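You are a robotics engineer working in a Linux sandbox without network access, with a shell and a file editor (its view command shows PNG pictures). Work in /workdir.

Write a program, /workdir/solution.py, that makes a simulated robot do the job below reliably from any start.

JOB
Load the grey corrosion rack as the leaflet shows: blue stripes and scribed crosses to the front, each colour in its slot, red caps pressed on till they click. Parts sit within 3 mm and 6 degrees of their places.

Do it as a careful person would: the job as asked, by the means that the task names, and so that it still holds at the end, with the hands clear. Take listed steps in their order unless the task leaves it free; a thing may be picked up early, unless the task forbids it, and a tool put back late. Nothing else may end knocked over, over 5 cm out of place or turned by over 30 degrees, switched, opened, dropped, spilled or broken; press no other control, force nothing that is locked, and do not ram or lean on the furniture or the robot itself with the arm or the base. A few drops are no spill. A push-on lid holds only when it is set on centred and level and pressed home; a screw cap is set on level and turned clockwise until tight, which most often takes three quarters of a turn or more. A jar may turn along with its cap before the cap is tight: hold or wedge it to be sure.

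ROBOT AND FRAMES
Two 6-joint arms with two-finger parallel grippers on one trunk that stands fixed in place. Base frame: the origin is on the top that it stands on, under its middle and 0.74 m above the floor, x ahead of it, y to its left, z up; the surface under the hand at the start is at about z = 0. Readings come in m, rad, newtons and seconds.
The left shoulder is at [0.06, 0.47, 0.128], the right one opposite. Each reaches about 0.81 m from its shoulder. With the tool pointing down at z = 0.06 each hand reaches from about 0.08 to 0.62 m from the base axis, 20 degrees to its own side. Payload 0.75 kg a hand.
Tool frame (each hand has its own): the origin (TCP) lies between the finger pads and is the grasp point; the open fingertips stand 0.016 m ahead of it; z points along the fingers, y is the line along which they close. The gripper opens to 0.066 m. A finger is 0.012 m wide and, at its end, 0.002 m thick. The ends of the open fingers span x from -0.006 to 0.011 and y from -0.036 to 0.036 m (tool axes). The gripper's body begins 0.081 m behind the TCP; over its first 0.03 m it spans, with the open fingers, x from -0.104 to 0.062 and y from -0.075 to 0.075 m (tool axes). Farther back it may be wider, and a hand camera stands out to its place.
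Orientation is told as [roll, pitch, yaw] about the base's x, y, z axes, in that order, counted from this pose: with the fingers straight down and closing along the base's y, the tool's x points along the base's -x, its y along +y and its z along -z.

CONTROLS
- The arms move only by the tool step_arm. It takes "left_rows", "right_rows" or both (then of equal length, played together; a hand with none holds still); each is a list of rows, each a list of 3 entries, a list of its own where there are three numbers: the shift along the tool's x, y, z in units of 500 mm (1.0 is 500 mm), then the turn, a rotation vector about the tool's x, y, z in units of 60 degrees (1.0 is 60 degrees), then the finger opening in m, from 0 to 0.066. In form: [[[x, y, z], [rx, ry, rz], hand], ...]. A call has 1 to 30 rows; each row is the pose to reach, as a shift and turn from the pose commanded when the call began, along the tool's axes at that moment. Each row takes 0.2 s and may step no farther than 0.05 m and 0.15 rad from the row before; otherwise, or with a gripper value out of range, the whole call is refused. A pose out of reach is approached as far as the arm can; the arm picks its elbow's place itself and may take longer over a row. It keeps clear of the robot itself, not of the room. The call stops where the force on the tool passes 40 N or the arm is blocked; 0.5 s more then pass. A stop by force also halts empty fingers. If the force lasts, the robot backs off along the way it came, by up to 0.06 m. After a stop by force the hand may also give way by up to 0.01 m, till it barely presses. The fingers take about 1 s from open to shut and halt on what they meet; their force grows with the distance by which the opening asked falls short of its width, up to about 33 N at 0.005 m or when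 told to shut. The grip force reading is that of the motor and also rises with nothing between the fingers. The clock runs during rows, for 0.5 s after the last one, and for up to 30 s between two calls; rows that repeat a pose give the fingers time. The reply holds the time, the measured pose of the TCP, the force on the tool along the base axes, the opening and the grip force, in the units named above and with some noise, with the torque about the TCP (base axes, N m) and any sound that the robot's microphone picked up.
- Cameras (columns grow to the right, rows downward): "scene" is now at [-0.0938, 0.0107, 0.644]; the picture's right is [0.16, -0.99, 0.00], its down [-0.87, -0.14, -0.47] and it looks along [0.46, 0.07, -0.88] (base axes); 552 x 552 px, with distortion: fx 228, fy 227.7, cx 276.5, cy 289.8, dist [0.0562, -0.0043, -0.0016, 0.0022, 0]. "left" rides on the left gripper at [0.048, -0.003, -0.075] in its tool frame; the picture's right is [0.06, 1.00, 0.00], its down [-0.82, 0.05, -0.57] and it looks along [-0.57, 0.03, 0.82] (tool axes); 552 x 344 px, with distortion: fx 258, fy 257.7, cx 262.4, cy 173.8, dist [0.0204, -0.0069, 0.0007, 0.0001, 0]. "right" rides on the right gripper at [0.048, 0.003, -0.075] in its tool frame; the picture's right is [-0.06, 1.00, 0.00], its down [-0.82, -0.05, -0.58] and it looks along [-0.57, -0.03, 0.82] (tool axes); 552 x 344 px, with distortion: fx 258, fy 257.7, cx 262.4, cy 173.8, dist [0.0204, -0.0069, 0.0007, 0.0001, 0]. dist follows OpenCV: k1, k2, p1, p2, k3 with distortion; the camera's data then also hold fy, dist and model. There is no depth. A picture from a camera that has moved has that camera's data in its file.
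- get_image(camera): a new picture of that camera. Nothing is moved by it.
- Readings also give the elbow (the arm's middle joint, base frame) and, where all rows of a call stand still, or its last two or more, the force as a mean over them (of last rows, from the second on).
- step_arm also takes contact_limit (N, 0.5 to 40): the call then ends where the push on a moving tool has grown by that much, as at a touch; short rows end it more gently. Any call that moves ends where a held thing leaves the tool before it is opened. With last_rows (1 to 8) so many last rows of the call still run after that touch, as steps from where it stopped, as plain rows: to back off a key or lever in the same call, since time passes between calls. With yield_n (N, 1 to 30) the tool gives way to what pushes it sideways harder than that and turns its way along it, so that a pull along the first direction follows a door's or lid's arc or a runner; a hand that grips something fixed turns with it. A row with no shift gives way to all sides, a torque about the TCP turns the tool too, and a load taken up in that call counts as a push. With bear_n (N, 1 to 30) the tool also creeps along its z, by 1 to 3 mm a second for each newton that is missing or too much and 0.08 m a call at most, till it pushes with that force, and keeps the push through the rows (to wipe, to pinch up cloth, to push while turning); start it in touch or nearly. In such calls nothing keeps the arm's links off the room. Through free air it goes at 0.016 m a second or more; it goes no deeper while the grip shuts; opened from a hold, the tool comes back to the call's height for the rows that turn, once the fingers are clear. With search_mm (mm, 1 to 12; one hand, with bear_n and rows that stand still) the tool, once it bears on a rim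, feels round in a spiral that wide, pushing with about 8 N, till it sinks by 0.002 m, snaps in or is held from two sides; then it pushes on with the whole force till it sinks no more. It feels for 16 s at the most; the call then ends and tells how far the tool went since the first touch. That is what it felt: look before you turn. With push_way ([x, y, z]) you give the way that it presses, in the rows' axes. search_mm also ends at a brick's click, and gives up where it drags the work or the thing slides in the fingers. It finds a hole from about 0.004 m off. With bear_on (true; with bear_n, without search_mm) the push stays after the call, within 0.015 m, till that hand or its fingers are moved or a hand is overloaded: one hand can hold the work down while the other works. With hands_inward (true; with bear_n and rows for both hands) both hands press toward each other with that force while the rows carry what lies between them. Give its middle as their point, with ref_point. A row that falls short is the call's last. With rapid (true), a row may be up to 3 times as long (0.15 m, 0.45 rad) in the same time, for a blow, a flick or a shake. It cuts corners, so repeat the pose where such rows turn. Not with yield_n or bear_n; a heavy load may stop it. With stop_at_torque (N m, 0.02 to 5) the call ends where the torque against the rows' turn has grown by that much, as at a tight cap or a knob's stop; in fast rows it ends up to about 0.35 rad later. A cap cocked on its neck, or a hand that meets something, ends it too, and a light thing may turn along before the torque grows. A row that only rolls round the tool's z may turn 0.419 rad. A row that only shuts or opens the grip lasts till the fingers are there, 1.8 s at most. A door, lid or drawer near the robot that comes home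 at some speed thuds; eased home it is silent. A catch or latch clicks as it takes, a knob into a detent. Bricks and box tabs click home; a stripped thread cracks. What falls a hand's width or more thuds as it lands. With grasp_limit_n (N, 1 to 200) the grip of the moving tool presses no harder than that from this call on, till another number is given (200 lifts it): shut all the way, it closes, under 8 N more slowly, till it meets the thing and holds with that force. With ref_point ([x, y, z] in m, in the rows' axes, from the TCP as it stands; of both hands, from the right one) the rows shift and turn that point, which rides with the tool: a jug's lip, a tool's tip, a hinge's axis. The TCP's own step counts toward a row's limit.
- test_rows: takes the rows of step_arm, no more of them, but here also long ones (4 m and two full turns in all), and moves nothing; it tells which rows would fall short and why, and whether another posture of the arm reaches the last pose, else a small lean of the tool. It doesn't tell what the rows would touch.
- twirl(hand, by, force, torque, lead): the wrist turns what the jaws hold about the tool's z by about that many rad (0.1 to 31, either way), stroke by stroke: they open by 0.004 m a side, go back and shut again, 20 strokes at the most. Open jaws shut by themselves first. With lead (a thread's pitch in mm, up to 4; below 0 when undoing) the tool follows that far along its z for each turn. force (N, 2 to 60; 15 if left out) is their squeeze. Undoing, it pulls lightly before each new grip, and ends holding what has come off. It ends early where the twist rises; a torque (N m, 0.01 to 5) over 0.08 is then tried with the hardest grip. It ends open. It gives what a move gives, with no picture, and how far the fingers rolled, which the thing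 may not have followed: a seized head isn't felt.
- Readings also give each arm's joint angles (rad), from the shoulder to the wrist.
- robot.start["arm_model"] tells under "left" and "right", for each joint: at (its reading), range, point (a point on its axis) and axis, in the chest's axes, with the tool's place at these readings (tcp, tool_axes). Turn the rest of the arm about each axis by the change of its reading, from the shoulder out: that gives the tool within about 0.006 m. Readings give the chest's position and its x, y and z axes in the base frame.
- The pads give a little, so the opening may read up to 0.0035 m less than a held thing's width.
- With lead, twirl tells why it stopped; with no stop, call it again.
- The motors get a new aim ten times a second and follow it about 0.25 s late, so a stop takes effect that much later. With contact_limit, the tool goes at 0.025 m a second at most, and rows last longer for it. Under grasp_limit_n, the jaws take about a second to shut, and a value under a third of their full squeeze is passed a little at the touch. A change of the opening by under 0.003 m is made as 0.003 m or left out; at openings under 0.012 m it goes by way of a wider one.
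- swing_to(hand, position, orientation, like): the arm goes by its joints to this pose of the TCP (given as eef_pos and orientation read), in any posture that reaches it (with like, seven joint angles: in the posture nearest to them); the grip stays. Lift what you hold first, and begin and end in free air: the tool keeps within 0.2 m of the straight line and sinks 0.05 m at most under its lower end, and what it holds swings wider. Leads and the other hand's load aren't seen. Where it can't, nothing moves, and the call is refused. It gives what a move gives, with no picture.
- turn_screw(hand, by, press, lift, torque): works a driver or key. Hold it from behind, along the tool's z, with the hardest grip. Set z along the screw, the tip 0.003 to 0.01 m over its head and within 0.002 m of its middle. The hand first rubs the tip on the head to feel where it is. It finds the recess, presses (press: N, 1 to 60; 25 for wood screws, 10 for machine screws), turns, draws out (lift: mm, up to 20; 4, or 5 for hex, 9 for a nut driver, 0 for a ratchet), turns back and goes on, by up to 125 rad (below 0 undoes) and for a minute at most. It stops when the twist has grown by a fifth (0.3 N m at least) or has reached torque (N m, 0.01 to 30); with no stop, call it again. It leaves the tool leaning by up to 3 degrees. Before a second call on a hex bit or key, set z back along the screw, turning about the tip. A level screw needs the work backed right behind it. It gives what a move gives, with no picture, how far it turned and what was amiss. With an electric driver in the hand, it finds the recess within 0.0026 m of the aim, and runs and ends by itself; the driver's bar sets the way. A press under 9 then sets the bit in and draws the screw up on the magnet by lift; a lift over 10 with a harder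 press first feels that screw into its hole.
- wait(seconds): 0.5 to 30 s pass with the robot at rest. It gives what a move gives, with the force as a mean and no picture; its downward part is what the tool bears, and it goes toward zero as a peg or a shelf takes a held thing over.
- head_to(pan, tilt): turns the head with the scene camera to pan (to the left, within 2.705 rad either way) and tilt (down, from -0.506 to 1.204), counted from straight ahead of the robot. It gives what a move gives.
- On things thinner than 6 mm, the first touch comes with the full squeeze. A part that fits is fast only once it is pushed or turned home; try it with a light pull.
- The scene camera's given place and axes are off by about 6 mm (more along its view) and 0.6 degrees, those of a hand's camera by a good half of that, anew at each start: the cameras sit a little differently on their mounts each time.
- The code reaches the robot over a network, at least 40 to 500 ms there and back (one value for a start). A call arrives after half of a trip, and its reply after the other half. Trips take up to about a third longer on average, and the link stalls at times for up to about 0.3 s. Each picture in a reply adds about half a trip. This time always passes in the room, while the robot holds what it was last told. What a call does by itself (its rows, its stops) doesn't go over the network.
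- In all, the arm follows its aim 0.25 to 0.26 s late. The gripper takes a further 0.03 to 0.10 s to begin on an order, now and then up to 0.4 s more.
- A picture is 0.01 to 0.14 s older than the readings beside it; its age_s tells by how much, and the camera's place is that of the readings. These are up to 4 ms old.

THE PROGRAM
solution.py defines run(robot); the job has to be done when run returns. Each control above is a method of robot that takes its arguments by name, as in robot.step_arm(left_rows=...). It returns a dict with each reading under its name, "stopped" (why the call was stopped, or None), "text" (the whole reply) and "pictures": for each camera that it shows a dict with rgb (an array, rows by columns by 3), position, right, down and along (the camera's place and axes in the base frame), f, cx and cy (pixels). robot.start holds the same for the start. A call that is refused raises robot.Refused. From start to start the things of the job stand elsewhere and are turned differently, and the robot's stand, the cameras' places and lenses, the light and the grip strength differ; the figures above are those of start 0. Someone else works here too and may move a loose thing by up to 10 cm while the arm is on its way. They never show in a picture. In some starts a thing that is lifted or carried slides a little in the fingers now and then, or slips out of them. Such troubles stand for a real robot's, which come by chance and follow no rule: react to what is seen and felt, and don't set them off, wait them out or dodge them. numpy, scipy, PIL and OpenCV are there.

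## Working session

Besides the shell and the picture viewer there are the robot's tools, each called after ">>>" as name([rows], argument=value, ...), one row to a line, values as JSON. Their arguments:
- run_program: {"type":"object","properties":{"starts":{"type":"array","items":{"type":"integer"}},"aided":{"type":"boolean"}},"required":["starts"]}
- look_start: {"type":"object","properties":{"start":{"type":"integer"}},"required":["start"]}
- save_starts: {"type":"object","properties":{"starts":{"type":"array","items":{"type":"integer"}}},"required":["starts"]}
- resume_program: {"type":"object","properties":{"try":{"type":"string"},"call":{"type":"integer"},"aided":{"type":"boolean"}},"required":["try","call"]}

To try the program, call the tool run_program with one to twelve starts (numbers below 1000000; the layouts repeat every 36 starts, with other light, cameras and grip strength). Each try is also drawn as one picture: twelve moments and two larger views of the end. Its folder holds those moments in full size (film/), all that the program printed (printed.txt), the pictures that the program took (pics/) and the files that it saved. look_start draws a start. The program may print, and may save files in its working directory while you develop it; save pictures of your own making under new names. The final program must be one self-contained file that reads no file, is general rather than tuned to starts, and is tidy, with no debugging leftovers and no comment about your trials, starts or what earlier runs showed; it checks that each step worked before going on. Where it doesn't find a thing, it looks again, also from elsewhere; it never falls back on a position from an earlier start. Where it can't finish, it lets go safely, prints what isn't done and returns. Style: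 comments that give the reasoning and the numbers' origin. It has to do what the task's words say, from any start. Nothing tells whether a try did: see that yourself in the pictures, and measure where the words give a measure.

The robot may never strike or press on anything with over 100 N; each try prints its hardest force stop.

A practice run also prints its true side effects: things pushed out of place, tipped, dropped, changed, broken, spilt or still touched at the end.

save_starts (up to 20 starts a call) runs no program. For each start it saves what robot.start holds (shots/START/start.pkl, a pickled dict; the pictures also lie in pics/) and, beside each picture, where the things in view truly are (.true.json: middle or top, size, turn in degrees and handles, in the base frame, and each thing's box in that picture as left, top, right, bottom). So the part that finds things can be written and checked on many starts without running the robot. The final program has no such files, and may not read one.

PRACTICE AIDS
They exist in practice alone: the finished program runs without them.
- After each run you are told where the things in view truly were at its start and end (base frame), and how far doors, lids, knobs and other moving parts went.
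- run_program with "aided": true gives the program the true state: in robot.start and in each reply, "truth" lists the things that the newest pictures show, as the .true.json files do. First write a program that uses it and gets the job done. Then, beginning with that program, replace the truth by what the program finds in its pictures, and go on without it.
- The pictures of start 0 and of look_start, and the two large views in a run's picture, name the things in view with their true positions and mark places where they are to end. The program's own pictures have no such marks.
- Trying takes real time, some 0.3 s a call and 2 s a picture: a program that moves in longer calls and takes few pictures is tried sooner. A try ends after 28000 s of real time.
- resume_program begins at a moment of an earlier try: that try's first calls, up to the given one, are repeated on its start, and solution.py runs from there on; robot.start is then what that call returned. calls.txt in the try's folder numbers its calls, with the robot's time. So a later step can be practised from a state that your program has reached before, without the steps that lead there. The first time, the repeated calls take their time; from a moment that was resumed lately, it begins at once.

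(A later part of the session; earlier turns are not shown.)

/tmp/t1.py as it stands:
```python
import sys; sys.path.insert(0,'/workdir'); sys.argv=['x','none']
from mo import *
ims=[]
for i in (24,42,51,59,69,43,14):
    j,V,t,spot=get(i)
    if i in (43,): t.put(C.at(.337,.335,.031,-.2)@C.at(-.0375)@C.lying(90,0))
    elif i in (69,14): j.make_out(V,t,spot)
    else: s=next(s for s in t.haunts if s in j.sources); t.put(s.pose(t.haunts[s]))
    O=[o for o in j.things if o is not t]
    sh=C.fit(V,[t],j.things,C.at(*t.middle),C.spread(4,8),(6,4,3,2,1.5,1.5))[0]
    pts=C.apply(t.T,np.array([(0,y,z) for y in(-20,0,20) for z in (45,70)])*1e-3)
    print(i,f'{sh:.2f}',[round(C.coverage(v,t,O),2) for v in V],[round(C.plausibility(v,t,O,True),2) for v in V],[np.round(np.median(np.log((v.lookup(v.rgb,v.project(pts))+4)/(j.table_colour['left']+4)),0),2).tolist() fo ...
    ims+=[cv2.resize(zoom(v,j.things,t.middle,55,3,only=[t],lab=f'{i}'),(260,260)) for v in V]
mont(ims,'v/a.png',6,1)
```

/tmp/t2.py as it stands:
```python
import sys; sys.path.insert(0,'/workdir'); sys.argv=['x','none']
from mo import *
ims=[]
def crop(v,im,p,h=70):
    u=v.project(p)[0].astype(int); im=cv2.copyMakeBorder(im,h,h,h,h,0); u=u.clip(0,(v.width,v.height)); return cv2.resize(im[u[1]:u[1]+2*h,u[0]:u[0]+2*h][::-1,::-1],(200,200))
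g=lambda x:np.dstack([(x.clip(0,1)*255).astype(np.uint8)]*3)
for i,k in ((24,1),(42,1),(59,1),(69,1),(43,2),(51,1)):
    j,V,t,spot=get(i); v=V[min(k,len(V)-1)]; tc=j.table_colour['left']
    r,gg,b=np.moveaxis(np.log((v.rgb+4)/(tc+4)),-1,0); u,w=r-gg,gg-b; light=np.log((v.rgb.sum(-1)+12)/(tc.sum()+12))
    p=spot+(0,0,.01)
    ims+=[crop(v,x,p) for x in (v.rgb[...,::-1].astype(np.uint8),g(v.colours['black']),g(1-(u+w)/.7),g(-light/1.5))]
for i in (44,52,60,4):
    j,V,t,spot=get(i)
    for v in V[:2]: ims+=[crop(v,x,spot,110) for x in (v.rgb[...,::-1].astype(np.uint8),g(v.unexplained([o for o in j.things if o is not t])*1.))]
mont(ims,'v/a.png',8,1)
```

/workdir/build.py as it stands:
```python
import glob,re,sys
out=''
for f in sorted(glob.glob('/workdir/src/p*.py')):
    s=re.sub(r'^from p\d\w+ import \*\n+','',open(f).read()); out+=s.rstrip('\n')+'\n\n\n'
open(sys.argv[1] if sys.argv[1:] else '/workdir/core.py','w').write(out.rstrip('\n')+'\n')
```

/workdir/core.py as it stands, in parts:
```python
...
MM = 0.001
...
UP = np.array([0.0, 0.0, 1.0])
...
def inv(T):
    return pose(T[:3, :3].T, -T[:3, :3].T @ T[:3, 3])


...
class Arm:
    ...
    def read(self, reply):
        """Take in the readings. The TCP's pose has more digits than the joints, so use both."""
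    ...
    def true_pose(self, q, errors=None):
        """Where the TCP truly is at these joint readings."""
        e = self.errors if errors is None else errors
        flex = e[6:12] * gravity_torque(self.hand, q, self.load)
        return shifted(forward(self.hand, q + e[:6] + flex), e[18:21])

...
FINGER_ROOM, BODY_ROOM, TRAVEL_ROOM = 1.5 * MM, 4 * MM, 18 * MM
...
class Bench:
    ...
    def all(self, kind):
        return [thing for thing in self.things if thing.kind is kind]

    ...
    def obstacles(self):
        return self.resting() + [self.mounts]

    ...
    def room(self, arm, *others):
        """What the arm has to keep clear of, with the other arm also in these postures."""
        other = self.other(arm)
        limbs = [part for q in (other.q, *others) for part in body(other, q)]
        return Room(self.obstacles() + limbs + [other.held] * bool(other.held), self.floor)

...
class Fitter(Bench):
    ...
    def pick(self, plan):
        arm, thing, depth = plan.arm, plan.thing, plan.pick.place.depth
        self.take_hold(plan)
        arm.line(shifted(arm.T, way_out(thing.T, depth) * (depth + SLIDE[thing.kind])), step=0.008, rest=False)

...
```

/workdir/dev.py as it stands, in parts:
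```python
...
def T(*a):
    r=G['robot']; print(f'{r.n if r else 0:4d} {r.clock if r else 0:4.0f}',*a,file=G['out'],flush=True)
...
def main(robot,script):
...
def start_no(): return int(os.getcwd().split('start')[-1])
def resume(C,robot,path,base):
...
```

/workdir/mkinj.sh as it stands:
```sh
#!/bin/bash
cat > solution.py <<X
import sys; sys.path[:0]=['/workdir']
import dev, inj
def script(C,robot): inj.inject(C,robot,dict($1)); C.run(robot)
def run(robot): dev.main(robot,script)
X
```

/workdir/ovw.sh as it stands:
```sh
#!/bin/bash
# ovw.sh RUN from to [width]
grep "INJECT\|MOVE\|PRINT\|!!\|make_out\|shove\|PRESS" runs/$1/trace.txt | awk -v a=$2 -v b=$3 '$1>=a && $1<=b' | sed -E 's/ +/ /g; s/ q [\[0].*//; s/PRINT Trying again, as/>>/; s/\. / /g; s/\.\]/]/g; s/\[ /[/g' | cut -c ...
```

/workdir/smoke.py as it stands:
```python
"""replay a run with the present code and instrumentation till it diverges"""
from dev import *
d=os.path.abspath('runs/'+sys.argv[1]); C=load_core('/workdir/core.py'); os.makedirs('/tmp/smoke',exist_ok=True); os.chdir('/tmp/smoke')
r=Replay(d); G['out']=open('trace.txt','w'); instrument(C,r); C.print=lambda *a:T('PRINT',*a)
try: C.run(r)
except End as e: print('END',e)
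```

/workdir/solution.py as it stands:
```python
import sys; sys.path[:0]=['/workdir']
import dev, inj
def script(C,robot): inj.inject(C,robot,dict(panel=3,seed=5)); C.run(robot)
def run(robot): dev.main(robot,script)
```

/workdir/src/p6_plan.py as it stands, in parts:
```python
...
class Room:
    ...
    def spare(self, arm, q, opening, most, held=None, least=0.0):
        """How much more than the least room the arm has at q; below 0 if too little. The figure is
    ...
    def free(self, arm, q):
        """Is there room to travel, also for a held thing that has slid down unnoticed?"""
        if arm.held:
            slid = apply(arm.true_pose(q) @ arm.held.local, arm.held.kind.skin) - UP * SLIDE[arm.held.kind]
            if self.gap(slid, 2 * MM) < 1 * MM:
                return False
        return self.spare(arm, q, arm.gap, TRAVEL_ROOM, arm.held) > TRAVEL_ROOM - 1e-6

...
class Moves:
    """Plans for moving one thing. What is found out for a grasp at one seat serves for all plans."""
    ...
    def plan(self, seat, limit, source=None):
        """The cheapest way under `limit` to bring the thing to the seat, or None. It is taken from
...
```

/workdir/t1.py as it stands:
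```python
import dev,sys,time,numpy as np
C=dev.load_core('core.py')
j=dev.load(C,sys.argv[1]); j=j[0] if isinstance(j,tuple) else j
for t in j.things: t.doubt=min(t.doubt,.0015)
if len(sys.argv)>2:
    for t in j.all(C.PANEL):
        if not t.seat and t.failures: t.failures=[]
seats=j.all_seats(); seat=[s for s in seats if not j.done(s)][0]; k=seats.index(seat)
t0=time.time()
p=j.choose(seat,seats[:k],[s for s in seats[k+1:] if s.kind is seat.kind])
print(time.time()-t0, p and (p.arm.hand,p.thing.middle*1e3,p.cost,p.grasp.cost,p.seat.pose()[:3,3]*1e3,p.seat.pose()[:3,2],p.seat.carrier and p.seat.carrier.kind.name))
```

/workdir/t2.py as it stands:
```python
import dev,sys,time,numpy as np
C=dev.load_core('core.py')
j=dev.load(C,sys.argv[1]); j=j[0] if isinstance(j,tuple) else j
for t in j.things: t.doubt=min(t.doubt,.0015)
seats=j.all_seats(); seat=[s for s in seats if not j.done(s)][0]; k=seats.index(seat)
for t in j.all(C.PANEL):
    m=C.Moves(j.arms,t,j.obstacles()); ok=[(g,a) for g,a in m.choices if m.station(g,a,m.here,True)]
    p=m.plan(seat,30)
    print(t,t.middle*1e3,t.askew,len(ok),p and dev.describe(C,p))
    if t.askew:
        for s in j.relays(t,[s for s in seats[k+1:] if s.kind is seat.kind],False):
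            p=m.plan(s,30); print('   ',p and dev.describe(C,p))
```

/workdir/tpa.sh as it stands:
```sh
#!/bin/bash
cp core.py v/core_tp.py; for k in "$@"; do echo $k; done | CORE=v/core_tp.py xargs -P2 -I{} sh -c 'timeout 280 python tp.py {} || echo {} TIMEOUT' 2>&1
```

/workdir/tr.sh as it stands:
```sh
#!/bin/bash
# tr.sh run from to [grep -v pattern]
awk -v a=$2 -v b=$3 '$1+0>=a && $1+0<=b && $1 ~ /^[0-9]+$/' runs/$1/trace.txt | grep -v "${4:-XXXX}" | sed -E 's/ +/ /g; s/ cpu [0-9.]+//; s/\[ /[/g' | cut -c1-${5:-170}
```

```bash
cd /workdir && cat >> t2.py <<'E'
t=[t for t in j.all(C.PANEL) if t.askew][0]; m=C.Moves(j.arms,t,j.obstacles()); p=m.plan(seat,30)
print('Z',[round(m.room.spare(p.arm,p.pick.q,w*1e-3,.01,None,-1)*1e3,1) for w in (0,2,4,6,8,12,16,20,28)])
g=[t for t in j.all(C.PANEL) if t.colour=='green'][0]
print('Z',(C.inv(p.arm.true_pose(p.pick.q))@g.T)[:3].round(3).tolist(), g.doubt)
print('Z',(C.inv(g.T)@t.T)[:3].round(3).tolist())
E
python t2.py runs/043_start64/ck0439.pkl | grep ^Z;  grep -n "def arm_parts" -A14 src/p3_things.py; sed -n 355,375p src/p3_things.py
```

```text
Z [np.float64(-3.6), np.float64(-3.2), np.float64(-4.0), np.float64(-3.9), np.float64(-3.6), np.float64(-1.6), np.float64(0.4), np.float64(2.3), np.float64(6.3)]
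Z [[0.03, 0.988, 0.151, -0.027], [0.996, -0.016, -0.09, 0.003], [-0.086, 0.153, -0.984, 0.059]] 0.0015
Z [[0.996, 0.085, 0.032, 0.0], [-0.016, 0.518, -0.856, 0.076], [-0.09, 0.851, 0.517, 0.021]]
388:def arm_parts(arm, q, gap):
389-    """The kind and pose of each part of the arm, from the fingers back."""
390-    T = arm.true_pose(q)
391-    points, turn = chain(arm.hand, q)[1], rot_z(q[0])
392-    return [(FINGERS[side], T @ at(y=side * gap / 2)) for side in FINGERS] + [
393-        (HAND, T), (FOREARM_LINK, pose(turn @ rot_y(q[1] + q[2]), points[2])),
394-        (UPPER_LINK, pose(turn @ rot_y(q[1]), points[0]))]
395-
396-
397-def body(arm, q=None):
398-    """The arm as a list of things, to stand in the other arm's way or view."""
399-    return [Thing(kind, T) for kind, T in arm_parts(arm, arm.q if q is None else q, arm.gap)]
def finger_shape(side):
    shape, levels = Shape(), [16, 13, 9, 4, -2, -8, -14, -21, -28, -35, -56, -72]
    for high, low in zip(levels, levels[1:]):
        x0, x1, y0, y1 = (np.interp((high + low) / 2, FINGER[::-1, 0], c) for c in FINGER[::-1, 1:].T)
        shape.box(x0, x1, *sorted((side * y0, side * y1)), low, high, edges=False)
    return shape


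def hand_shape():
    shape = Shape().cone(0, 0, -235, 40, -130)                  # wrist
    for box in ((-18, 18, -75, 75, -95, -72),                   # rail
                (-35, 20, -30, 30, -130, -95),                  # motor
                (-104, -35, -22, 22, -137, -97),                # unused camera on its bracket
                (20, 62, -22, 22, -92, -72)):                   # the hand's camera
        shape.box(*box, edges=False)
    return shape


def mount_shape():
    """The arms' bases, with the room that the robot keeps round their plates, and the head's pole."""
    shape = Shape().cone(40, 0, 0, 60, 100).box(-150, 50, -30, 30, 100, 350, edges=False)
```

```bash
cd /workdir && python pa.py <<'E'
@@ 6
            if spare < 0 or not share and room.spare(arm, q, grasp.grip.width * MM, 0) < -FINGER_ROOM:
====
            if spare < 0 or not share and room.spare(arm, q, grasp.grip.width * MM, 0, least=-FINGER_ROOM) < -FINGER_ROOM:
E
python t2.py runs/043_start64/ck0439.pkl | cut -c1-150 | grep -v "^Z" | tail -11; python t1.py runs/043_start64/ck0439.pkl; ./tpa.sh 0 3 4 7 | cut -c1-200
```

```text
red panel [289.5 440.1  51.5] False 258 left red panel [289. 440.  14.] -> [354. -92.  28.] cost 3.1 (g1.0 pick 0.1 put 2.1) slant 30 cam high open 28
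red panel [279.  364.8  54.4] True 7 left red panel [283. 397.  35.] -> [354. -92.  28.] cost 7.6 (g5.4 pick 0.4 put 1.8) slant 45 cam high open 28 de
    None
    None
    left red panel [283. 397.  35.] -> [352.  88.  28.] cost 8.4 (g5.1 pick 0.3 put 2.9) slant 60 cam low open 28 depth 7 q [-0.4 -0.2  2.3 -0.   1.1 
    left red panel [283. 397.  35.] -> [288. -93.  27.] cost 5.9 (g5.1 pick 0.3 put 0.5) slant 60 cam low open 28 depth 15 q [-0.4 -0.2  2.3 -0.   1.1
    left red panel [283. 397.  35.] -> [287. -33.  27.] cost 6.7 (g5.1 pick 0.3 put 1.3) slant 60 cam low open 28 depth 9 q [-0.4 -0.2  2.3 -0.   1.1 
    left red panel [283. 397.  35.] -> [286.  27.  27.] cost 6.7 (g5.1 pick 0.3 put 1.3) slant 60 cam low open 28 depth 9 q [-0.4 -0.2  2.3 -0.   1.1 
    left red panel [283. 397.  35.] -> [286.  87.  27.] cost 8.0 (g6.5 pick 0.3 put 1.2) slant 45 cam low open 28 depth 9 q [-0.6 -0.1  2.3  0.2  1.2 
green panel [270.1 321.7  51.3] False 92 left green panel [270. 322.  14.] -> [354. -92.  28.] cost 5.8 (g2.1 pick 0.2 put 3.5) slant 30 cam low open 
green panel [260.5 262.5  51.1] False 260 left green panel [260. 263.  14.] -> [354. -92.  28.] cost 2.7 (g1.4 pick 0.3 put 1.0) slant 40 cam low open
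0.4621288776397705 ('left', array([289.5, 440.1,  51.5]), np.float64(3.1373694843524453), 0.9625, array([353.6, -92.3,  27.8]), array([0.4, 0. , 0.9]), 'bar')
0 rR2 rR1 cR4 cR2 tL2 tR0 fL1 fR1 bL3 bL1 pL3 pL1 pL1 pL3 pL0 pL0 pL1 pL1 cpu 29
3 rR0 rR0 cR6 cR6 tR1 tR0 fR1 fR0 bL1 bR3 bL1 pL1 pR3 pL4 pR1 pR3 pR2 pL2 pL1 pL1 cpu 37
4 rR0 rR0 cR1 cR1 tR1 tR0 fR1 fR0 bL1 bR3 bL1 pL8 pL4 pR2 pL3 pR3 pL2 pL1 pL1 cpu 38
7 rR0 rR0 cR1 cR6 tR1 tR0 fR1 fR0 bL1 bR3 bL4* bR1 pL1 pR3 pL4 pR3 pL3 pR4 pL2 pL1 pL1 cpu 42
```

```bash
cd /workdir && python pa.py <<'E'
@@ 6
    """The direction in which a thing at T comes free."""
    return T[:3, 2] if depth else UP
====
    """The direction in which a thing at T comes free. One that leans far is not stuck in its seat."""
    return T[:3, 2] if depth and T[2, 2] > 0.8 else UP
E
cat res.py; sed -n 125,175p dev.py | cut -c1-200; python smoke.py 024_start12 | tail -2
```

```text
"""python res.py run call : writes a solution.py that resumes from the checkpoint at that call; python res.py : plain dev wrapper"""
import sys,glob
H="import sys; sys.path[:0]=['/workdir']\nimport dev\n"; F="def run(robot): dev.main(robot,script)\n"
if len(sys.argv)==1: s="def script(C,robot): C.run(robot)\n"
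else:
    cks=sorted(int(f[-8:-4]) for f in glob.glob(f'runs/{sys.argv[1]}/ck*.pkl')); n=max(c for c in cks if c<=int(sys.argv[2]))
    import os; base=int(open(f'runs/{sys.argv[1]}/base.txt').read()) if os.path.exists(f'runs/{sys.argv[1]}/base.txt') else 0
    print('resume at call',n+base); s=f"def script(C,robot): dev.resume(C,robot,'/workdir/runs/{sys.argv[1]}/ck{n:04d}.pkl',{n+base})\n"
open('solution.py','w').write(H+s+F)
    wrap(C.Job,'carry_out',co); wrap(C.Job,'press',lambda j,c:T('PRESS'),quiet('press'))
    wrap(C.Job,'choose',None,lambda r,t,*a:T(f'   choose cpu {t:.1f}',r if isinstance(r,Exception) else ''))
    wrap(C.Job,'survey',None,lambda r,t,job,*a:(chk(job),flush(job,'survey'),T(f'survey cpu {t:.1f}',mmdeg(job.scene_error))))
    def ln(r,t,arm,X,step=0,point=(0,0,0),**k): T('        line',(C.apply(arm.T,point)-C.apply(X,point))*1e3,f'{np.linalg.norm(C.difference(arm.T,X)[3:])*1e3:.0f}mrad gap {arm.gap*1e3:.1f}','' if k.ge
    wrap(C.Arm,'line',None,ln)
    wrap(C.Arm,'fingers',None,lambda r,t,arm,o,**k:T(f'        fingers {o*1e3:.0f} -> {arm.gap*1e3:.1f}'))
def describe(C,p):
    g=p.grasp.local; e=p.put.place.local
    return f'{p.arm.hand} {p.thing} {(p.thing.T[:3,3]*1e3).round()} -> {(p.seat.pose()[:3,3]*1e3).round()} cost {p.cost:.1f} (g{p.grasp.cost:.1f} pick {p.pick.cost if p.pick else 0:.1f} put {p.put.cos
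def main(robot,script):
    import shutil; shutil.copy('/workdir/core.py','core_used.py')
    C=load_core('core_used.py'); r=Logged(robot); G['out']=open('trace.txt','w'); instrument(C,r); t=time.time()
    out=sys.stdout
    said=[]
    def pr(*a,**k): T('PRINT',*a); said.append(' '.join(map(str,a)))
    C.print=pr
    try: script(C,r)
    except Exception: T(traceback.format_exc()); print(traceback.format_exc()[-200:])
    import collections; print('; '.join(f'{s[:70]} x{n}' for s,n in list(collections.Counter(said).items())[:10]))
    T(f'done real {time.time()-t:.0f} cpu {time.process_time():.0f}',{k:np.round(v).tolist() for k,v in r.real.items()})
def start_no(): return int(os.getcwd().split('start')[-1])
def resume(C,robot,path,base):
    open('base.txt','w').write(str(base))
    j,a=load(C,path,robot); fresh=C.Job(robot)
    for k,v in vars(fresh).items(): vars(j).setdefault(k,v)
    for arm,f in zip(j.arms,fresh.arms):
        for k,v in vars(f).items(): vars(arm).setdefault(k,v)
    for t in j.things:
        for k,v in vars(C.Thing(t.kind,t.local)).items(): vars(t).setdefault(k,v)
        t.failures=[]
    for k in [k for k in j.seats if k[1] in C.ROWS and not any(j.occupant(s) for s in j.seats[k])]: del j.seats[k]
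    j.attempts.clear()
    if j.lost: j.recover()
    j.begin=lambda:None; C.Job.__getstate__=lambda s:{k:v for k,v in vars(s).items() if k!='begin'}
    J=C.Job
    class Once:
        def __call__(s,robot): C.Job=J; return j
    C.Job=Once(); C.run(robot)
END 79 wanted swing_to None
```

```bash
cd /workdir && cat > res.py <<'E'
"""python res.py run call [run call ...]: writes a solution.py that resumes from those checkpoints (by start); python res.py : plain dev wrapper"""
import sys,glob,os
H="import sys; sys.path[:0]=['/workdir']\nimport dev\n"; F="def run(robot): dev.main(robot,script)\n"
if len(sys.argv)==1: s="def script(C,robot): C.run(robot)\n"
else:
    D={}
    for run,call in zip(sys.argv[1::2],sys.argv[2::2]):
        cks=sorted(int(f[-8:-4]) for f in glob.glob(f'runs/{run}/ck*.pkl')); n=max(c for c in cks if c<=int(call))
        base=int(open(f'runs/{run}/base.txt').read()) if os.path.exists(f'runs/{run}/base.txt') else 0
        print(run,'resume at call',n+base); D[int(run.split('start')[1])]=(f'/workdir/runs/{run}/ck{n:04d}.pkl',n+base)
    s=f"def script(C,robot): dev.resume(C,robot,*{D}[dev.start_no()])\n"
open('solution.py','w').write(H+s+F)
E
python res.py 043_start64 439 043_start66 605; cat solution.py
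```

```text
043_start64 resume at call 439
043_start66 resume at call 605
import sys; sys.path[:0]=['/workdir']
import dev
def script(C,robot): dev.resume(C,robot,*{64: ('/workdir/runs/043_start64/ck0439.pkl', 439), 66: ('/workdir/runs/043_start66/ck0605.pkl', 605)}[dev.start_no()])
def run(robot): dev.main(robot,script)
```

>>> resume_program(try="043_start66", call=605)

```text
start 66: the program ran to its end; ended at 1995 s after 319 calls; force stops 0; side effects: none; picture: runs/044_start66/film.png
truly, at the start (base frame, m): slotted bar middle [0.418, 0.405, 0.011], turned -93.0 degrees; slotted bar middle [0.495, 0.458, 0.011], turned 93.0 degrees; scribed panel middle [0.358, 0.518, 0.051], turned -94.0 degrees; scribed panel middle [0.294, 0.522, 0.051], turned -94.0 degrees; scribed panel middle [0.35, 0.398, 0.051], turned -94.0 degrees; scribed panel middle [0.286, 0.402, 0.051], turned -94.0 degrees; scribed panel middle [0.346, 0.338, 0.051], turned -94.0 degrees; scribed panel middle [0.282, 0.343, 0.051], turned -94.0 degrees; scribed panel middle [0.354, 0.458, 0.051], turned -94.0 degrees; scribed panel middle [0.29, 0.462, 0.051], turned -94.0 degrees; rod sample middle [0.208, -0.283, 0.057], turned -71.0 degrees; measuring tube middle [0.336, -0.163, 0.06], turned -71.0 degrees; fog funnel middle [0.17, 0.066, 0.036], turned -80.0 degrees; rod sample middle [0.224, -0.331, 0.057], turned -71.0 degrees; measuring tube middle [0.367, -0.254, 0.06], turned -71.0 degrees; fog funnel middle [0.498, -0.167, 0.036], turned -131.0 degrees
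truly, at the end (base frame, m): slotted bar middle [0.288, 0.095, 0.034], turned -90.0 degrees; slotted bar middle [0.354, 0.095, 0.034], turned -90.0 degrees; scribed panel middle [0.364, 0.065, 0.064], turned -90.0 degrees; scribed panel middle [0.364, 0.005, 0.064], turned -90.0 degrees; scribed panel middle [0.297, 0.065, 0.064], turned -90.0 degrees; scribed panel middle [0.364, 0.126, 0.064], turned -90.0 degrees; scribed panel middle [0.364, 0.185, 0.064], turned -90.0 degrees; scribed panel middle [0.297, 0.005, 0.064], turned -90.0 degrees; scribed panel middle [0.297, 0.184, 0.064], turned -90.0 degrees; scribed panel middle [0.297, 0.125, 0.064], turned -90.0 degrees; rod sample middle [0.43, 0.06, 0.07], turned -106.0 degrees; measuring tube middle [0.43, 0.207, 0.073], turned -60.0 degrees; fog funnel middle [0.43, 0.207, 0.12], turned -31.0 degrees; rod sample middle [0.43, 0.13, 0.07], turned -120.0 degrees; measuring tube middle [0.43, -0.017, 0.073], turned 104.0 degrees; fog funnel middle [0.43, -0.017, 0.121], turned -114.0 degrees
Trying again, as the left arm was stopped: a row was out of its reach. x1; The rack is loaded. x1
```

>>> resume_program(try="043_start64", call=439)

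```text
start 64: the program ran to its end; ended at 1164 s after 230 calls; force stops 0; side effects: none; picture: runs/045_start64/film.png
truly, at the start (base frame, m): slotted bar middle [0.425, 0.325, 0.011], turned -90.0 degrees; slotted bar middle [0.607, 0.38, 0.011], turned 27.0 degrees; scribed panel middle [0.356, 0.427, 0.051], turned -100.0 degrees; scribed panel middle [0.293, 0.438, 0.051], turned -100.0 degrees; scribed panel middle [0.336, 0.309, 0.051], turned -100.0 degrees; scribed panel middle [0.272, 0.319, 0.051], turned -100.0 degrees; scribed panel middle [0.326, 0.25, 0.051], turned -100.0 degrees; scribed panel middle [0.262, 0.26, 0.051], turned -100.0 degrees; scribed panel middle [0.346, 0.368, 0.051], turned -100.0 degrees; scribed panel middle [0.282, 0.379, 0.051], turned -100.0 degrees; rod sample middle [0.305, -0.308, 0.057], turned -92.0 degrees; measuring tube middle [0.468, -0.241, 0.06], turned -92.0 degrees; fog funnel middle [0.186, -0.187, 0.036], turned -97.0 degrees; rod sample middle [0.303, -0.358, 0.057], turned -92.0 degrees; measuring tube middle [0.464, -0.337, 0.06], turned -92.0 degrees; fog funnel middle [0.254, -0.498, 0.036], turned -155.0 degrees
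truly, at the end (base frame, m): slotted bar middle [0.288, -0.005, 0.034], turned -90.0 degrees; slotted bar middle [0.354, -0.005, 0.034], turned -90.0 degrees; scribed panel middle [0.297, 0.084, 0.064], turned -90.0 degrees; scribed panel middle [0.363, -0.096, 0.064], turned -90.0 degrees; scribed panel middle [0.297, -0.036, 0.064], turned -90.0 degrees; scribed panel middle [0.297, -0.096, 0.064], turned -90.0 degrees; scribed panel middle [0.364, 0.084, 0.064], turned -90.0 degrees; scribed panel middle [0.363, 0.024, 0.064], turned -90.0 degrees; scribed panel middle [0.363, -0.036, 0.064], turned -90.0 degrees; scribed panel middle [0.297, 0.024, 0.064], turned -90.0 degrees; rod sample middle [0.43, -0.04, 0.07], turned -70.0 degrees; measuring tube middle [0.43, 0.107, 0.073], turned -120.0 degrees; fog funnel middle [0.43, 0.107, 0.12], turned -66.0 degrees; rod sample middle [0.43, 0.03, 0.07], turned -60.0 degrees; measuring tube middle [0.43, -0.117, 0.073], turned -75.0 degrees; fog funnel middle [0.43, -0.117, 0.12], turned -107.0 degrees
Trying again, as the black panel has slid in the fingers. x1; The rack is loaded. x1
```

```bash
cd /workdir; ./ovw.sh 044_start66 0 400 150; echo; ./tr.sh 044_start66 0 400 'fit' 170 | grep -B12 -A3 "out of its reach" | head -50
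```

```text
 0 0 MOVE left green panel [221 22 1] -> [283 344 15] cost 17.4 (g7.1 pick 4.7 put 5.6) slant 60 cam low open 58 depth 17
 41 1336 MOVE left green panel [285 341 15] -> [351 128 29] cost 0.9 (g0.0 pick 0.2 put 0.7) slant 0 cam high open 28 depth 9
 68 1388 MOVE left yellow panel [351 338 15] -> [351 186 29] cost 2.6 (g1.0 pick 0.1 put 1.6) slant 30 cam high open 28 depth 7
 95 1440 MOVE left green panel [284 275 1] -> [350 339 15] cost 14.0 (g6.5 pick 1.0 put 6.4) slant 90 cam low open 58 depth 17
 123 1531 >> the left arm was stopped: a row was out of its reach.
 129 1543 MOVE left green panel [186 551 263] -> [200 162 1] cost 3.6 (g0.0 pick 0.0 put 2.1) slant 92 cam low open 58 depth 0
 146 1609 MOVE left green panel [198 161 1] -> [284 340 15] cost 12.7 (g8.0 pick 4.3 put 0.4) slant 45 cam low open 64 depth 17
 184 1714 MOVE left green panel [287 340 15] -> [288 5 31] cost 0.5 (g0.2 pick 0.1 put 0.1) slant 20 cam low open 28 depth 15
 214 1771 MOVE left yellow panel [353 397 15] -> [285 67 31] cost 0.1 (g0.0 pick 0.1 put 0.0) slant 0 cam high open 28 depth 15
 242 1822 MOVE left red panel [291 459 15] -> [285 127 31] cost 0.2 (g0.0 pick 0.1 put 0.0) slant 0 cam high open 28 depth 15
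 271 1874 MOVE left black panel [356 458 15] -> [285 186 31] cost 0.8 (g0.2 pick 0.2 put 0.3) slant 20 cam low open 28 depth 15
 317 1972 make_out funnel 0.83 [432 209.6 121.4] [0.01, 0.01, 1.0] seat cpu 11.3
 319 1995 PRINT The rack is loaded.

 100 1469 line [-0.6 -0.8 -2. ] 6mrad gap 58.0 ~
 101 1471 line [0.5 0.8 -0.8] 3mrad gap 58.0 
 104 1477 line [-0. -0.8 -0. ] 5mrad gap 49.4 ~
 115 1514 measure_held -> False
 116 1518 line [0.9 1. 1.4] 8mrad gap 49.4 
 117 1520 line [1.1 1.2 1.2] 8mrad gap 49.4 
 118 1522 line [-0.6 -1.2 0.1] 4mrad gap 49.4 
 119 1523 line [-0.6 -1.1 -0. ] 5mrad gap 49.4 
 120 1525 line [0.1 -0.8 0.2] 5mrad gap 49.4 
 121 1527 line [0.3 -0.4 1.7] 5mrad gap 49.3 
 122 1530 line [0.4 1.2 -0.6] 7mrad gap 49.3 
 123 1531 line [-0.4 -1.3 1.1] 55mrad gap 49.3 
 123 1531 PRINT Trying again, as the left arm was stopped: a row was out of its reach.
 123 1531 RECOVER
 126 1535 fingers 0 -> 49.3
 129 1543 relocate -> None
```

```bash
cd /workdir && ./ovw.sh 045_start64 0 400 150; python ends.py 044 >/dev/null 2>&1; cat ends.py | head -20
```

```text
 0 0 MOVE left red panel [289 440 14] -> [354 -92 28] cost 2.8 (g1.4 pick 0.3 put 1.0) slant 40 cam low open 28 depth 9
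 28 816 MOVE left black panel [343 371 14] -> [353 -31 29] cost 1.3 (g0.2 pick 0.2 put 0.9) slant 20 cam low open 28 depth 9
 41 841 >> the black panel has slid in the fingers.
 42 844 MOVE left black panel [356 -36 52] -> [352 -31 29] cost 5.6 (g0.0 pick 0.0 put 1.6) slant 18 cam low open 28 depth 9
 59 867 MOVE left green panel [262 263 13] -> [352 29 29] cost 1.3 (g0.1 pick 0.1 put 1.2) slant 10 cam low open 28 depth 9
 87 912 MOVE left yellow panel [326 251 14] -> [351 89 28] cost 3.2 (g0.1 pick 0.1 put 3.0) slant 10 cam low open 28 depth 5
 114 958 MOVE left green panel [273 324 14] -> [286 -91 28] cost 1.9 (g0.2 pick 0.2 put 1.5) slant 20 cam low open 28 depth 9
 140 1000 MOVE left yellow panel [336 311 14] -> [287 -32 28] cost 0.5 (g0.2 pick 0.2 put 0.0) slant 20 cam low open 28 depth 15
 166 1042 MOVE left red panel [286 397 35] -> [287 28 28] cost 0.1 (g0.0 pick 0.1 put 0.0) slant 0 cam high open 28 depth 15
 195 1090 MOVE left black panel [357 428 14] -> [286 88 28] cost 0.9 (g0.0 pick 0.1 put 0.7) slant 0 cam high open 28 depth 9
 230 1164 PRINT The rack is loaded.
"""ends.py RUNPREFIX : last pictures of both hands (the review) for each try"""
import sys,glob,cv2,numpy as np
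ims=[]
for d in sorted(glob.glob(f'runs/{sys.argv[1]}_start*')):
    f=sorted(glob.glob(d+'/pics/*_left.png'),key=lambda x:int(x.split('/')[-1].split('_')[0]))[-1]
    im=cv2.imread(f)[::-1,::-1][20:300,96:456].copy(); cv2.putText(im,d.split('start')[1],(4,20),0,.7,(0,255,255),2); ims.append(im)
ims+=[ims[0]*0]*(-len(ims)%4); cv2.imwrite('v/a.png',np.vstack([np.hstack(ims[k:k+4]) for k in range(0,len(ims),4)]))
```

```bash
cd /workdir && python build.py && python smoke.py 024_start12 | tail -1 && ./tpa.sh 0 | cut -c1-150 && python build.py /workdir/solution.py && wc -l solution.py && grep -n "import\|open(" solution.py | head -20 && cp solution.py v/safe_046.py
```

```text
END 79 wanted swing_to None
0 rR2 rR1 cR4 cR2 tL2 tR0 fL1 fR1 bL3 bL1 pL3 pL1 pL1 pL3 pL0 pL0 pL1 pL1 cpu 31
2969 solution.py
1:from collections import Counter, namedtuple
2:from copy import copy
3:from itertools import product
5:import cv2
6:import numpy as np
7:from scipy.ndimage import gaussian_filter, map_coordinates, maximum_filter
8:from scipy.spatial.transform import Rotation
```

>>> run_program(starts=[68,69,70,71])

```text
start 68: the program ran to its end; ended at 1178 s after 646 calls; force stops 0; side effects: none; picture: runs/046_start68/film.png
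truly, at the start (base frame, m): slotted bar middle [0.381, 0.378, 0.011], turned -86.0 degrees; slotted bar middle [0.55, 0.328, 0.011], turned -91.0 degrees; scribed panel middle [0.296, 0.487, 0.051], turned -102.0 degrees; scribed panel middle [0.233, 0.501, 0.051], turned -102.0 degrees; scribed panel middle [0.27, 0.37, 0.051], turned -102.0 degrees; scribed panel middle [0.207, 0.384, 0.051], turned -102.0 degrees; scribed panel middle [0.257, 0.312, 0.051], turned -102.0 degrees; scribed panel middle [0.194, 0.326, 0.051], turned -102.0 degrees; scribed panel middle [0.283, 0.429, 0.051], turned -102.0 degrees; scribed panel middle [0.22, 0.443, 0.051], turned -102.0 degrees; rod sample middle [0.23, -0.29, 0.057], turned -90.0 degrees; measuring tube middle [0.39, -0.217, 0.06], turned -90.0 degrees; rod sample middle [0.23, -0.34, 0.057], turned -90.0 degrees; measuring tube middle [0.39, -0.313, 0.06], turned -90.0 degrees; fog funnel middle [0.09, -0.265, 0.036], turned 103.0 degrees; masking cap middle [0.212, -0.144, 0.008], turned 145.0 degrees
truly, at the end (base frame, m): slotted bar middle [0.304, 0.045, 0.034], turned -90.0 degrees; slotted bar middle [0.237, 0.045, 0.034], turned -90.0 degrees; scribed panel middle [0.247, 0.136, 0.064], turned -90.0 degrees; scribed panel middle [0.313, -0.044, 0.064], turned -90.0 degrees; scribed panel middle [0.247, 0.014, 0.064], turned -90.0 degrees; scribed panel middle [0.247, -0.045, 0.064], turned -90.0 degrees; scribed panel middle [0.313, 0.135, 0.064], turned -90.0 degrees; scribed panel middle [0.313, 0.075, 0.064], turned -90.0 degrees; scribed panel middle [0.313, 0.015, 0.064], turned -90.0 degrees; scribed panel middle [0.247, 0.075, 0.064], turned -90.0 degrees; rod sample middle [0.38, 0.08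, 0.07], turned -23.0 degrees; measuring tube middle [0.38, 0.157, 0.073], turned 14.0 degrees; fog funnel middle [0.38, 0.157, 0.12], turned -46.0 degrees; rod sample middle [0.38, 0.01, 0.07], turned -44.0 degrees; measuring tube middle [0.38, -0.067, 0.073], turned -74.0 degrees; fog funnel middle [0.38, -0.067, 0.12], turned 76.0 degrees
The rack is loaded.

start 69: the program ran to its end; ended at 1136 s after 670 calls; force stops 0; side effects: none; picture: runs/046_start69/film.png
truly, at the start (base frame, m): slotted bar middle [0.45, 0.332, 0.011], turned -81.0 degrees; slotted bar middle [0.654, 0.348, 0.011], turned -124.0 degrees; scribed panel middle [0.269, 0.403, 0.051], turned -65.0 degrees; scribed panel middle [0.212, 0.376, 0.051], turned -65.0 degrees; scribed panel middle [0.32, 0.294, 0.051], turned -65.0 degrees; scribed panel middle [0.263, 0.267, 0.051], turned -65.0 degrees; scribed panel middle [0.346, 0.24, 0.051], turned -65.0 degrees; scribed panel middle [0.288, 0.213, 0.051], turned -65.0 degrees; scribed panel middle [0.295, 0.349, 0.051], turned -65.0 degrees; scribed panel middle [0.237, 0.321, 0.051], turned -65.0 degrees; rod sample middle [0.328, -0.323, 0.057], turned -91.0 degrees; measuring tube middle [0.489, -0.252, 0.06], turned -91.0 degrees; fog funnel middle [0.218, -0.395, 0.036], turned 61.0 degrees; rod sample middle [0.327, -0.373, 0.057], turned -91.0 degrees; measuring tube middle [0.488, -0.348, 0.06], turned -91.0 degrees; fog funnel middle [0.4, -0.469, 0.036], turned -38.0 degrees
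truly, at the end (base frame, m): slotted bar middle [0.354, -0.005, 0.034], turned -90.0 degrees; slotted bar middle [0.288, -0.005, 0.034], turned -90.0 degrees; scribed panel middle [0.298, 0.084, 0.064], turned -90.0 degrees; scribed panel middle [0.298, 0.025, 0.064], turned -90.0 degrees; scribed panel middle [0.298, -0.036, 0.064], turned -90.0 degrees; scribed panel middle [0.298, -0.096, 0.064], turned -90.0 degrees; scribed panel middle [0.364, 0.084, 0.064], turned -90.0 degrees; scribed panel middle [0.364, 0.024, 0.064], turned -90.0 degrees; scribed panel middle [0.364, -0.036, 0.064], turned -90.0 degrees; scribed panel middle [0.364, -0.095, 0.064], turned -90.0 degrees; rod sample middle [0.43, -0.04, 0.07], turned -75.0 degrees; measuring tube middle [0.43, 0.107, 0.073], turned -37.0 degrees; fog funnel middle [0.43, -0.117, 0.121], turned 78.0 degrees; rod sample middle [0.43, 0.03, 0.07], turned -61.0 degrees; measuring tube middle [0.43, -0.117, 0.073], turned -60.0 degrees; fog funnel middle [0.43, 0.107, 0.121], turned 127.0 degrees
The rack is loaded.

start 70: the program ran to its end; ended at 1260 s after 725 calls; force stops 0; side effects: none; picture: runs/046_start70/film.png
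truly, at the start (base frame, m): slotted bar middle [0.405, 0.279, 0.011], turned -89.0 degrees; slotted bar middle [0.522, 0.259, 0.011], turned -102.0 degrees; scribed panel middle [0.317, 0.342, 0.051], turned -85.0 degrees; scribed panel middle [0.254, 0.337, 0.051], turned -85.0 degrees; scribed panel middle [0.327, 0.222, 0.051], turned -85.0 degrees; scribed panel middle [0.264, 0.217, 0.051], turned -85.0 degrees; scribed panel middle [0.332, 0.163, 0.051], turned -85.0 degrees; scribed panel middle [0.269, 0.157, 0.051], turned -85.0 degrees; scribed panel middle [0.322, 0.282, 0.051], turned -85.0 degrees; scribed panel middle [0.259, 0.277, 0.051], turned -85.0 degrees; rod sample middle [0.26, -0.382, 0.057], turned -84.0 degrees; measuring tube middle [0.412, -0.293, 0.06], turned -84.0 degrees; fog funnel middle [0.539, -0.385, 0.036], turned 76.0 degrees; rod sample middle [0.265, -0.432, 0.057], turned -84.0 degrees; measuring tube middle [0.422, -0.389, 0.06], turned -84.0 degrees; fog funnel middle [0.298, -0.521, 0.036], turned -29.0 degrees
truly, at the end (base frame, m): slotted bar middle [0.288, -0.054, 0.034], turned -90.0 degrees; slotted bar middle [0.354, -0.055, 0.034], turned -90.0 degrees; scribed panel middle [0.297, 0.035, 0.064], turned -90.0 degrees; scribed panel middle [0.363, -0.145, 0.064], turned -90.0 degrees; scribed panel middle [0.364, 0.035, 0.064], turned -90.0 degrees; scribed panel middle [0.297, -0.145, 0.064], turned -90.0 degrees; scribed panel middle [0.297, -0.085, 0.064], turned -90.0 degrees; scribed panel middle [0.363, -0.025, 0.064], turned -90.0 degrees; scribed panel middle [0.363, -0.085, 0.064], turned -90.0 degrees; scribed panel middle [0.297, -0.025, 0.064], turned -90.0 degrees; rod sample middle [0.43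, -0.09, 0.07], turned -58.0 degrees; measuring tube middle [0.43, 0.057, 0.073], turned -59.0 degrees; fog funnel middle [0.43, 0.057, 0.12], turned 120.0 degrees; rod sample middle [0.43, -0.019, 0.07], turned -75.0 degrees; measuring tube middle [0.43, -0.167, 0.073], turned -61.0 degrees; fog funnel middle [0.43, -0.167, 0.12], turned 29.0 degrees
Trying again, as the left arm was stopped: stopped in row 7 (left hand): the held thing left the tool; the commanded pose is now the measured one.
The rack is loaded.

start 71: the program ran to its end; ended at 1401 s after 759 calls; force stops 0; side effects: none; picture: runs/046_start71/film.png
truly, at the start (base frame, m): slotted bar middle [0.456, 0.222, 0.011], turned -98.0 degrees; slotted bar middle [0.658, 0.206, 0.011], turned 65.0 degrees; scribed panel middle [0.273, 0.32, 0.051], turned -66.0 degrees; scribed panel middle [0.215, 0.294, 0.051], turned -66.0 degrees; scribed panel middle [0.323, 0.211, 0.051], turned -66.0 degrees; scribed panel middle [0.264, 0.185, 0.051], turned -66.0 degrees; scribed panel middle [0.347, 0.156, 0.051], turned -66.0 degrees; scribed panel middle [0.289, 0.13, 0.051], turned -66.0 degrees; scribed panel middle [0.298, 0.266, 0.051], turned -66.0 degrees; scribed panel middle [0.24, 0.239, 0.051], turned -66.0 degrees; rod sample middle [0.267, -0.449, 0.057], turned -89.0 degrees; measuring tube middle [0.426, -0.373, 0.06], turned -89.0 degrees; fog funnel middle [0.189, -0.116, 0.036], turned -85.0 degrees; rod sample middle [0.268, -0.499, 0.057], turned -89.0 degrees; measuring tube middle [0.428, -0.469, 0.06], turned -89.0 degrees; fog funnel middle [0.353, -0.624, 0.036], turned 121.0 degrees
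truly, at the end (base frame, m): slotted bar middle [0.354, -0.104, 0.034], turned -90.0 degrees; slotted bar middle [0.288, -0.105, 0.034], turned -90.0 degrees; scribed panel middle [0.298, -0.016, 0.064], turned -90.0 degrees; scribed panel middle [0.364, -0.194, 0.064], turned -90.0 degrees; scribed panel middle [0.298, -0.136, 0.064], turned -90.0 degrees; scribed panel middle [0.297, -0.195, 0.064], turned -90.0 degrees; scribed panel middle [0.364, -0.014, 0.064], turned -90.0 degrees; scribed panel middle [0.364, -0.074, 0.064], turned -90.0 degrees; scribed panel middle [0.364, -0.135, 0.064], turned -90.0 degrees; scribed panel middle [0.298, -0.076, 0.064], turned -90.0 degrees; rod sample middle [0.43, -0.07, 0.07], turned -45.0 degrees; measuring tube middle [0.43, 0.007, 0.073], turned -45.0 degrees; fog funnel middle [0.43, 0.007, 0.12], turned -45.0 degrees; rod sample middle [0.43, -0.14, 0.07], turned -31.0 degrees; measuring tube middle [0.43, -0.217, 0.073], turned -58.0 degrees; fog funnel middle [0.43, -0.217, 0.12], turned -178.0 degrees
Trying again, as the green panel has slid in the fingers.
Trying again, as the green panel is not home in its seat.
Trying again, as the red panel lies otherwise than it seemed.
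The rack is loaded.
```

```bash
cd /workdir; python ends.py 046
```

```text
(no output)
```

View /workdir/v/a.png

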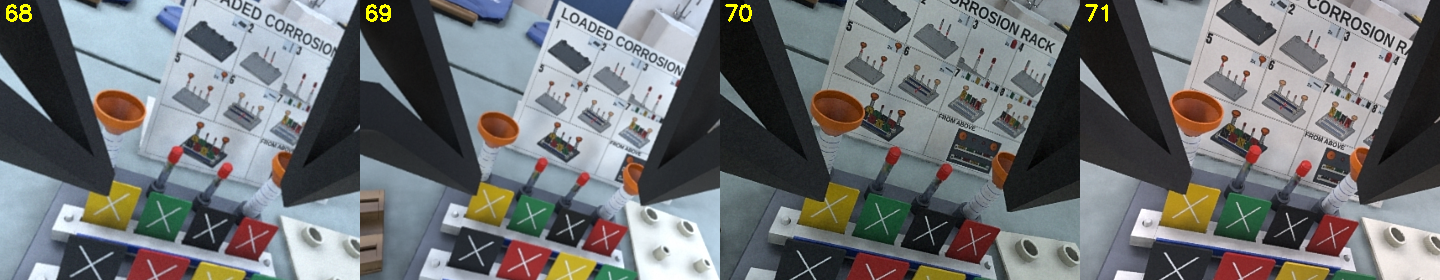

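```bash
cd /workdir && ./mkinj.sh "panel=3,seed=11" && cat solution.py
```

```text
import sys; sys.path[:0]=['/workdir']
import dev, inj
def script(C,robot): inj.inject(C,robot,dict(panel=3,seed=11)); C.run(robot)
def run(robot): dev.main(robot,script)
```

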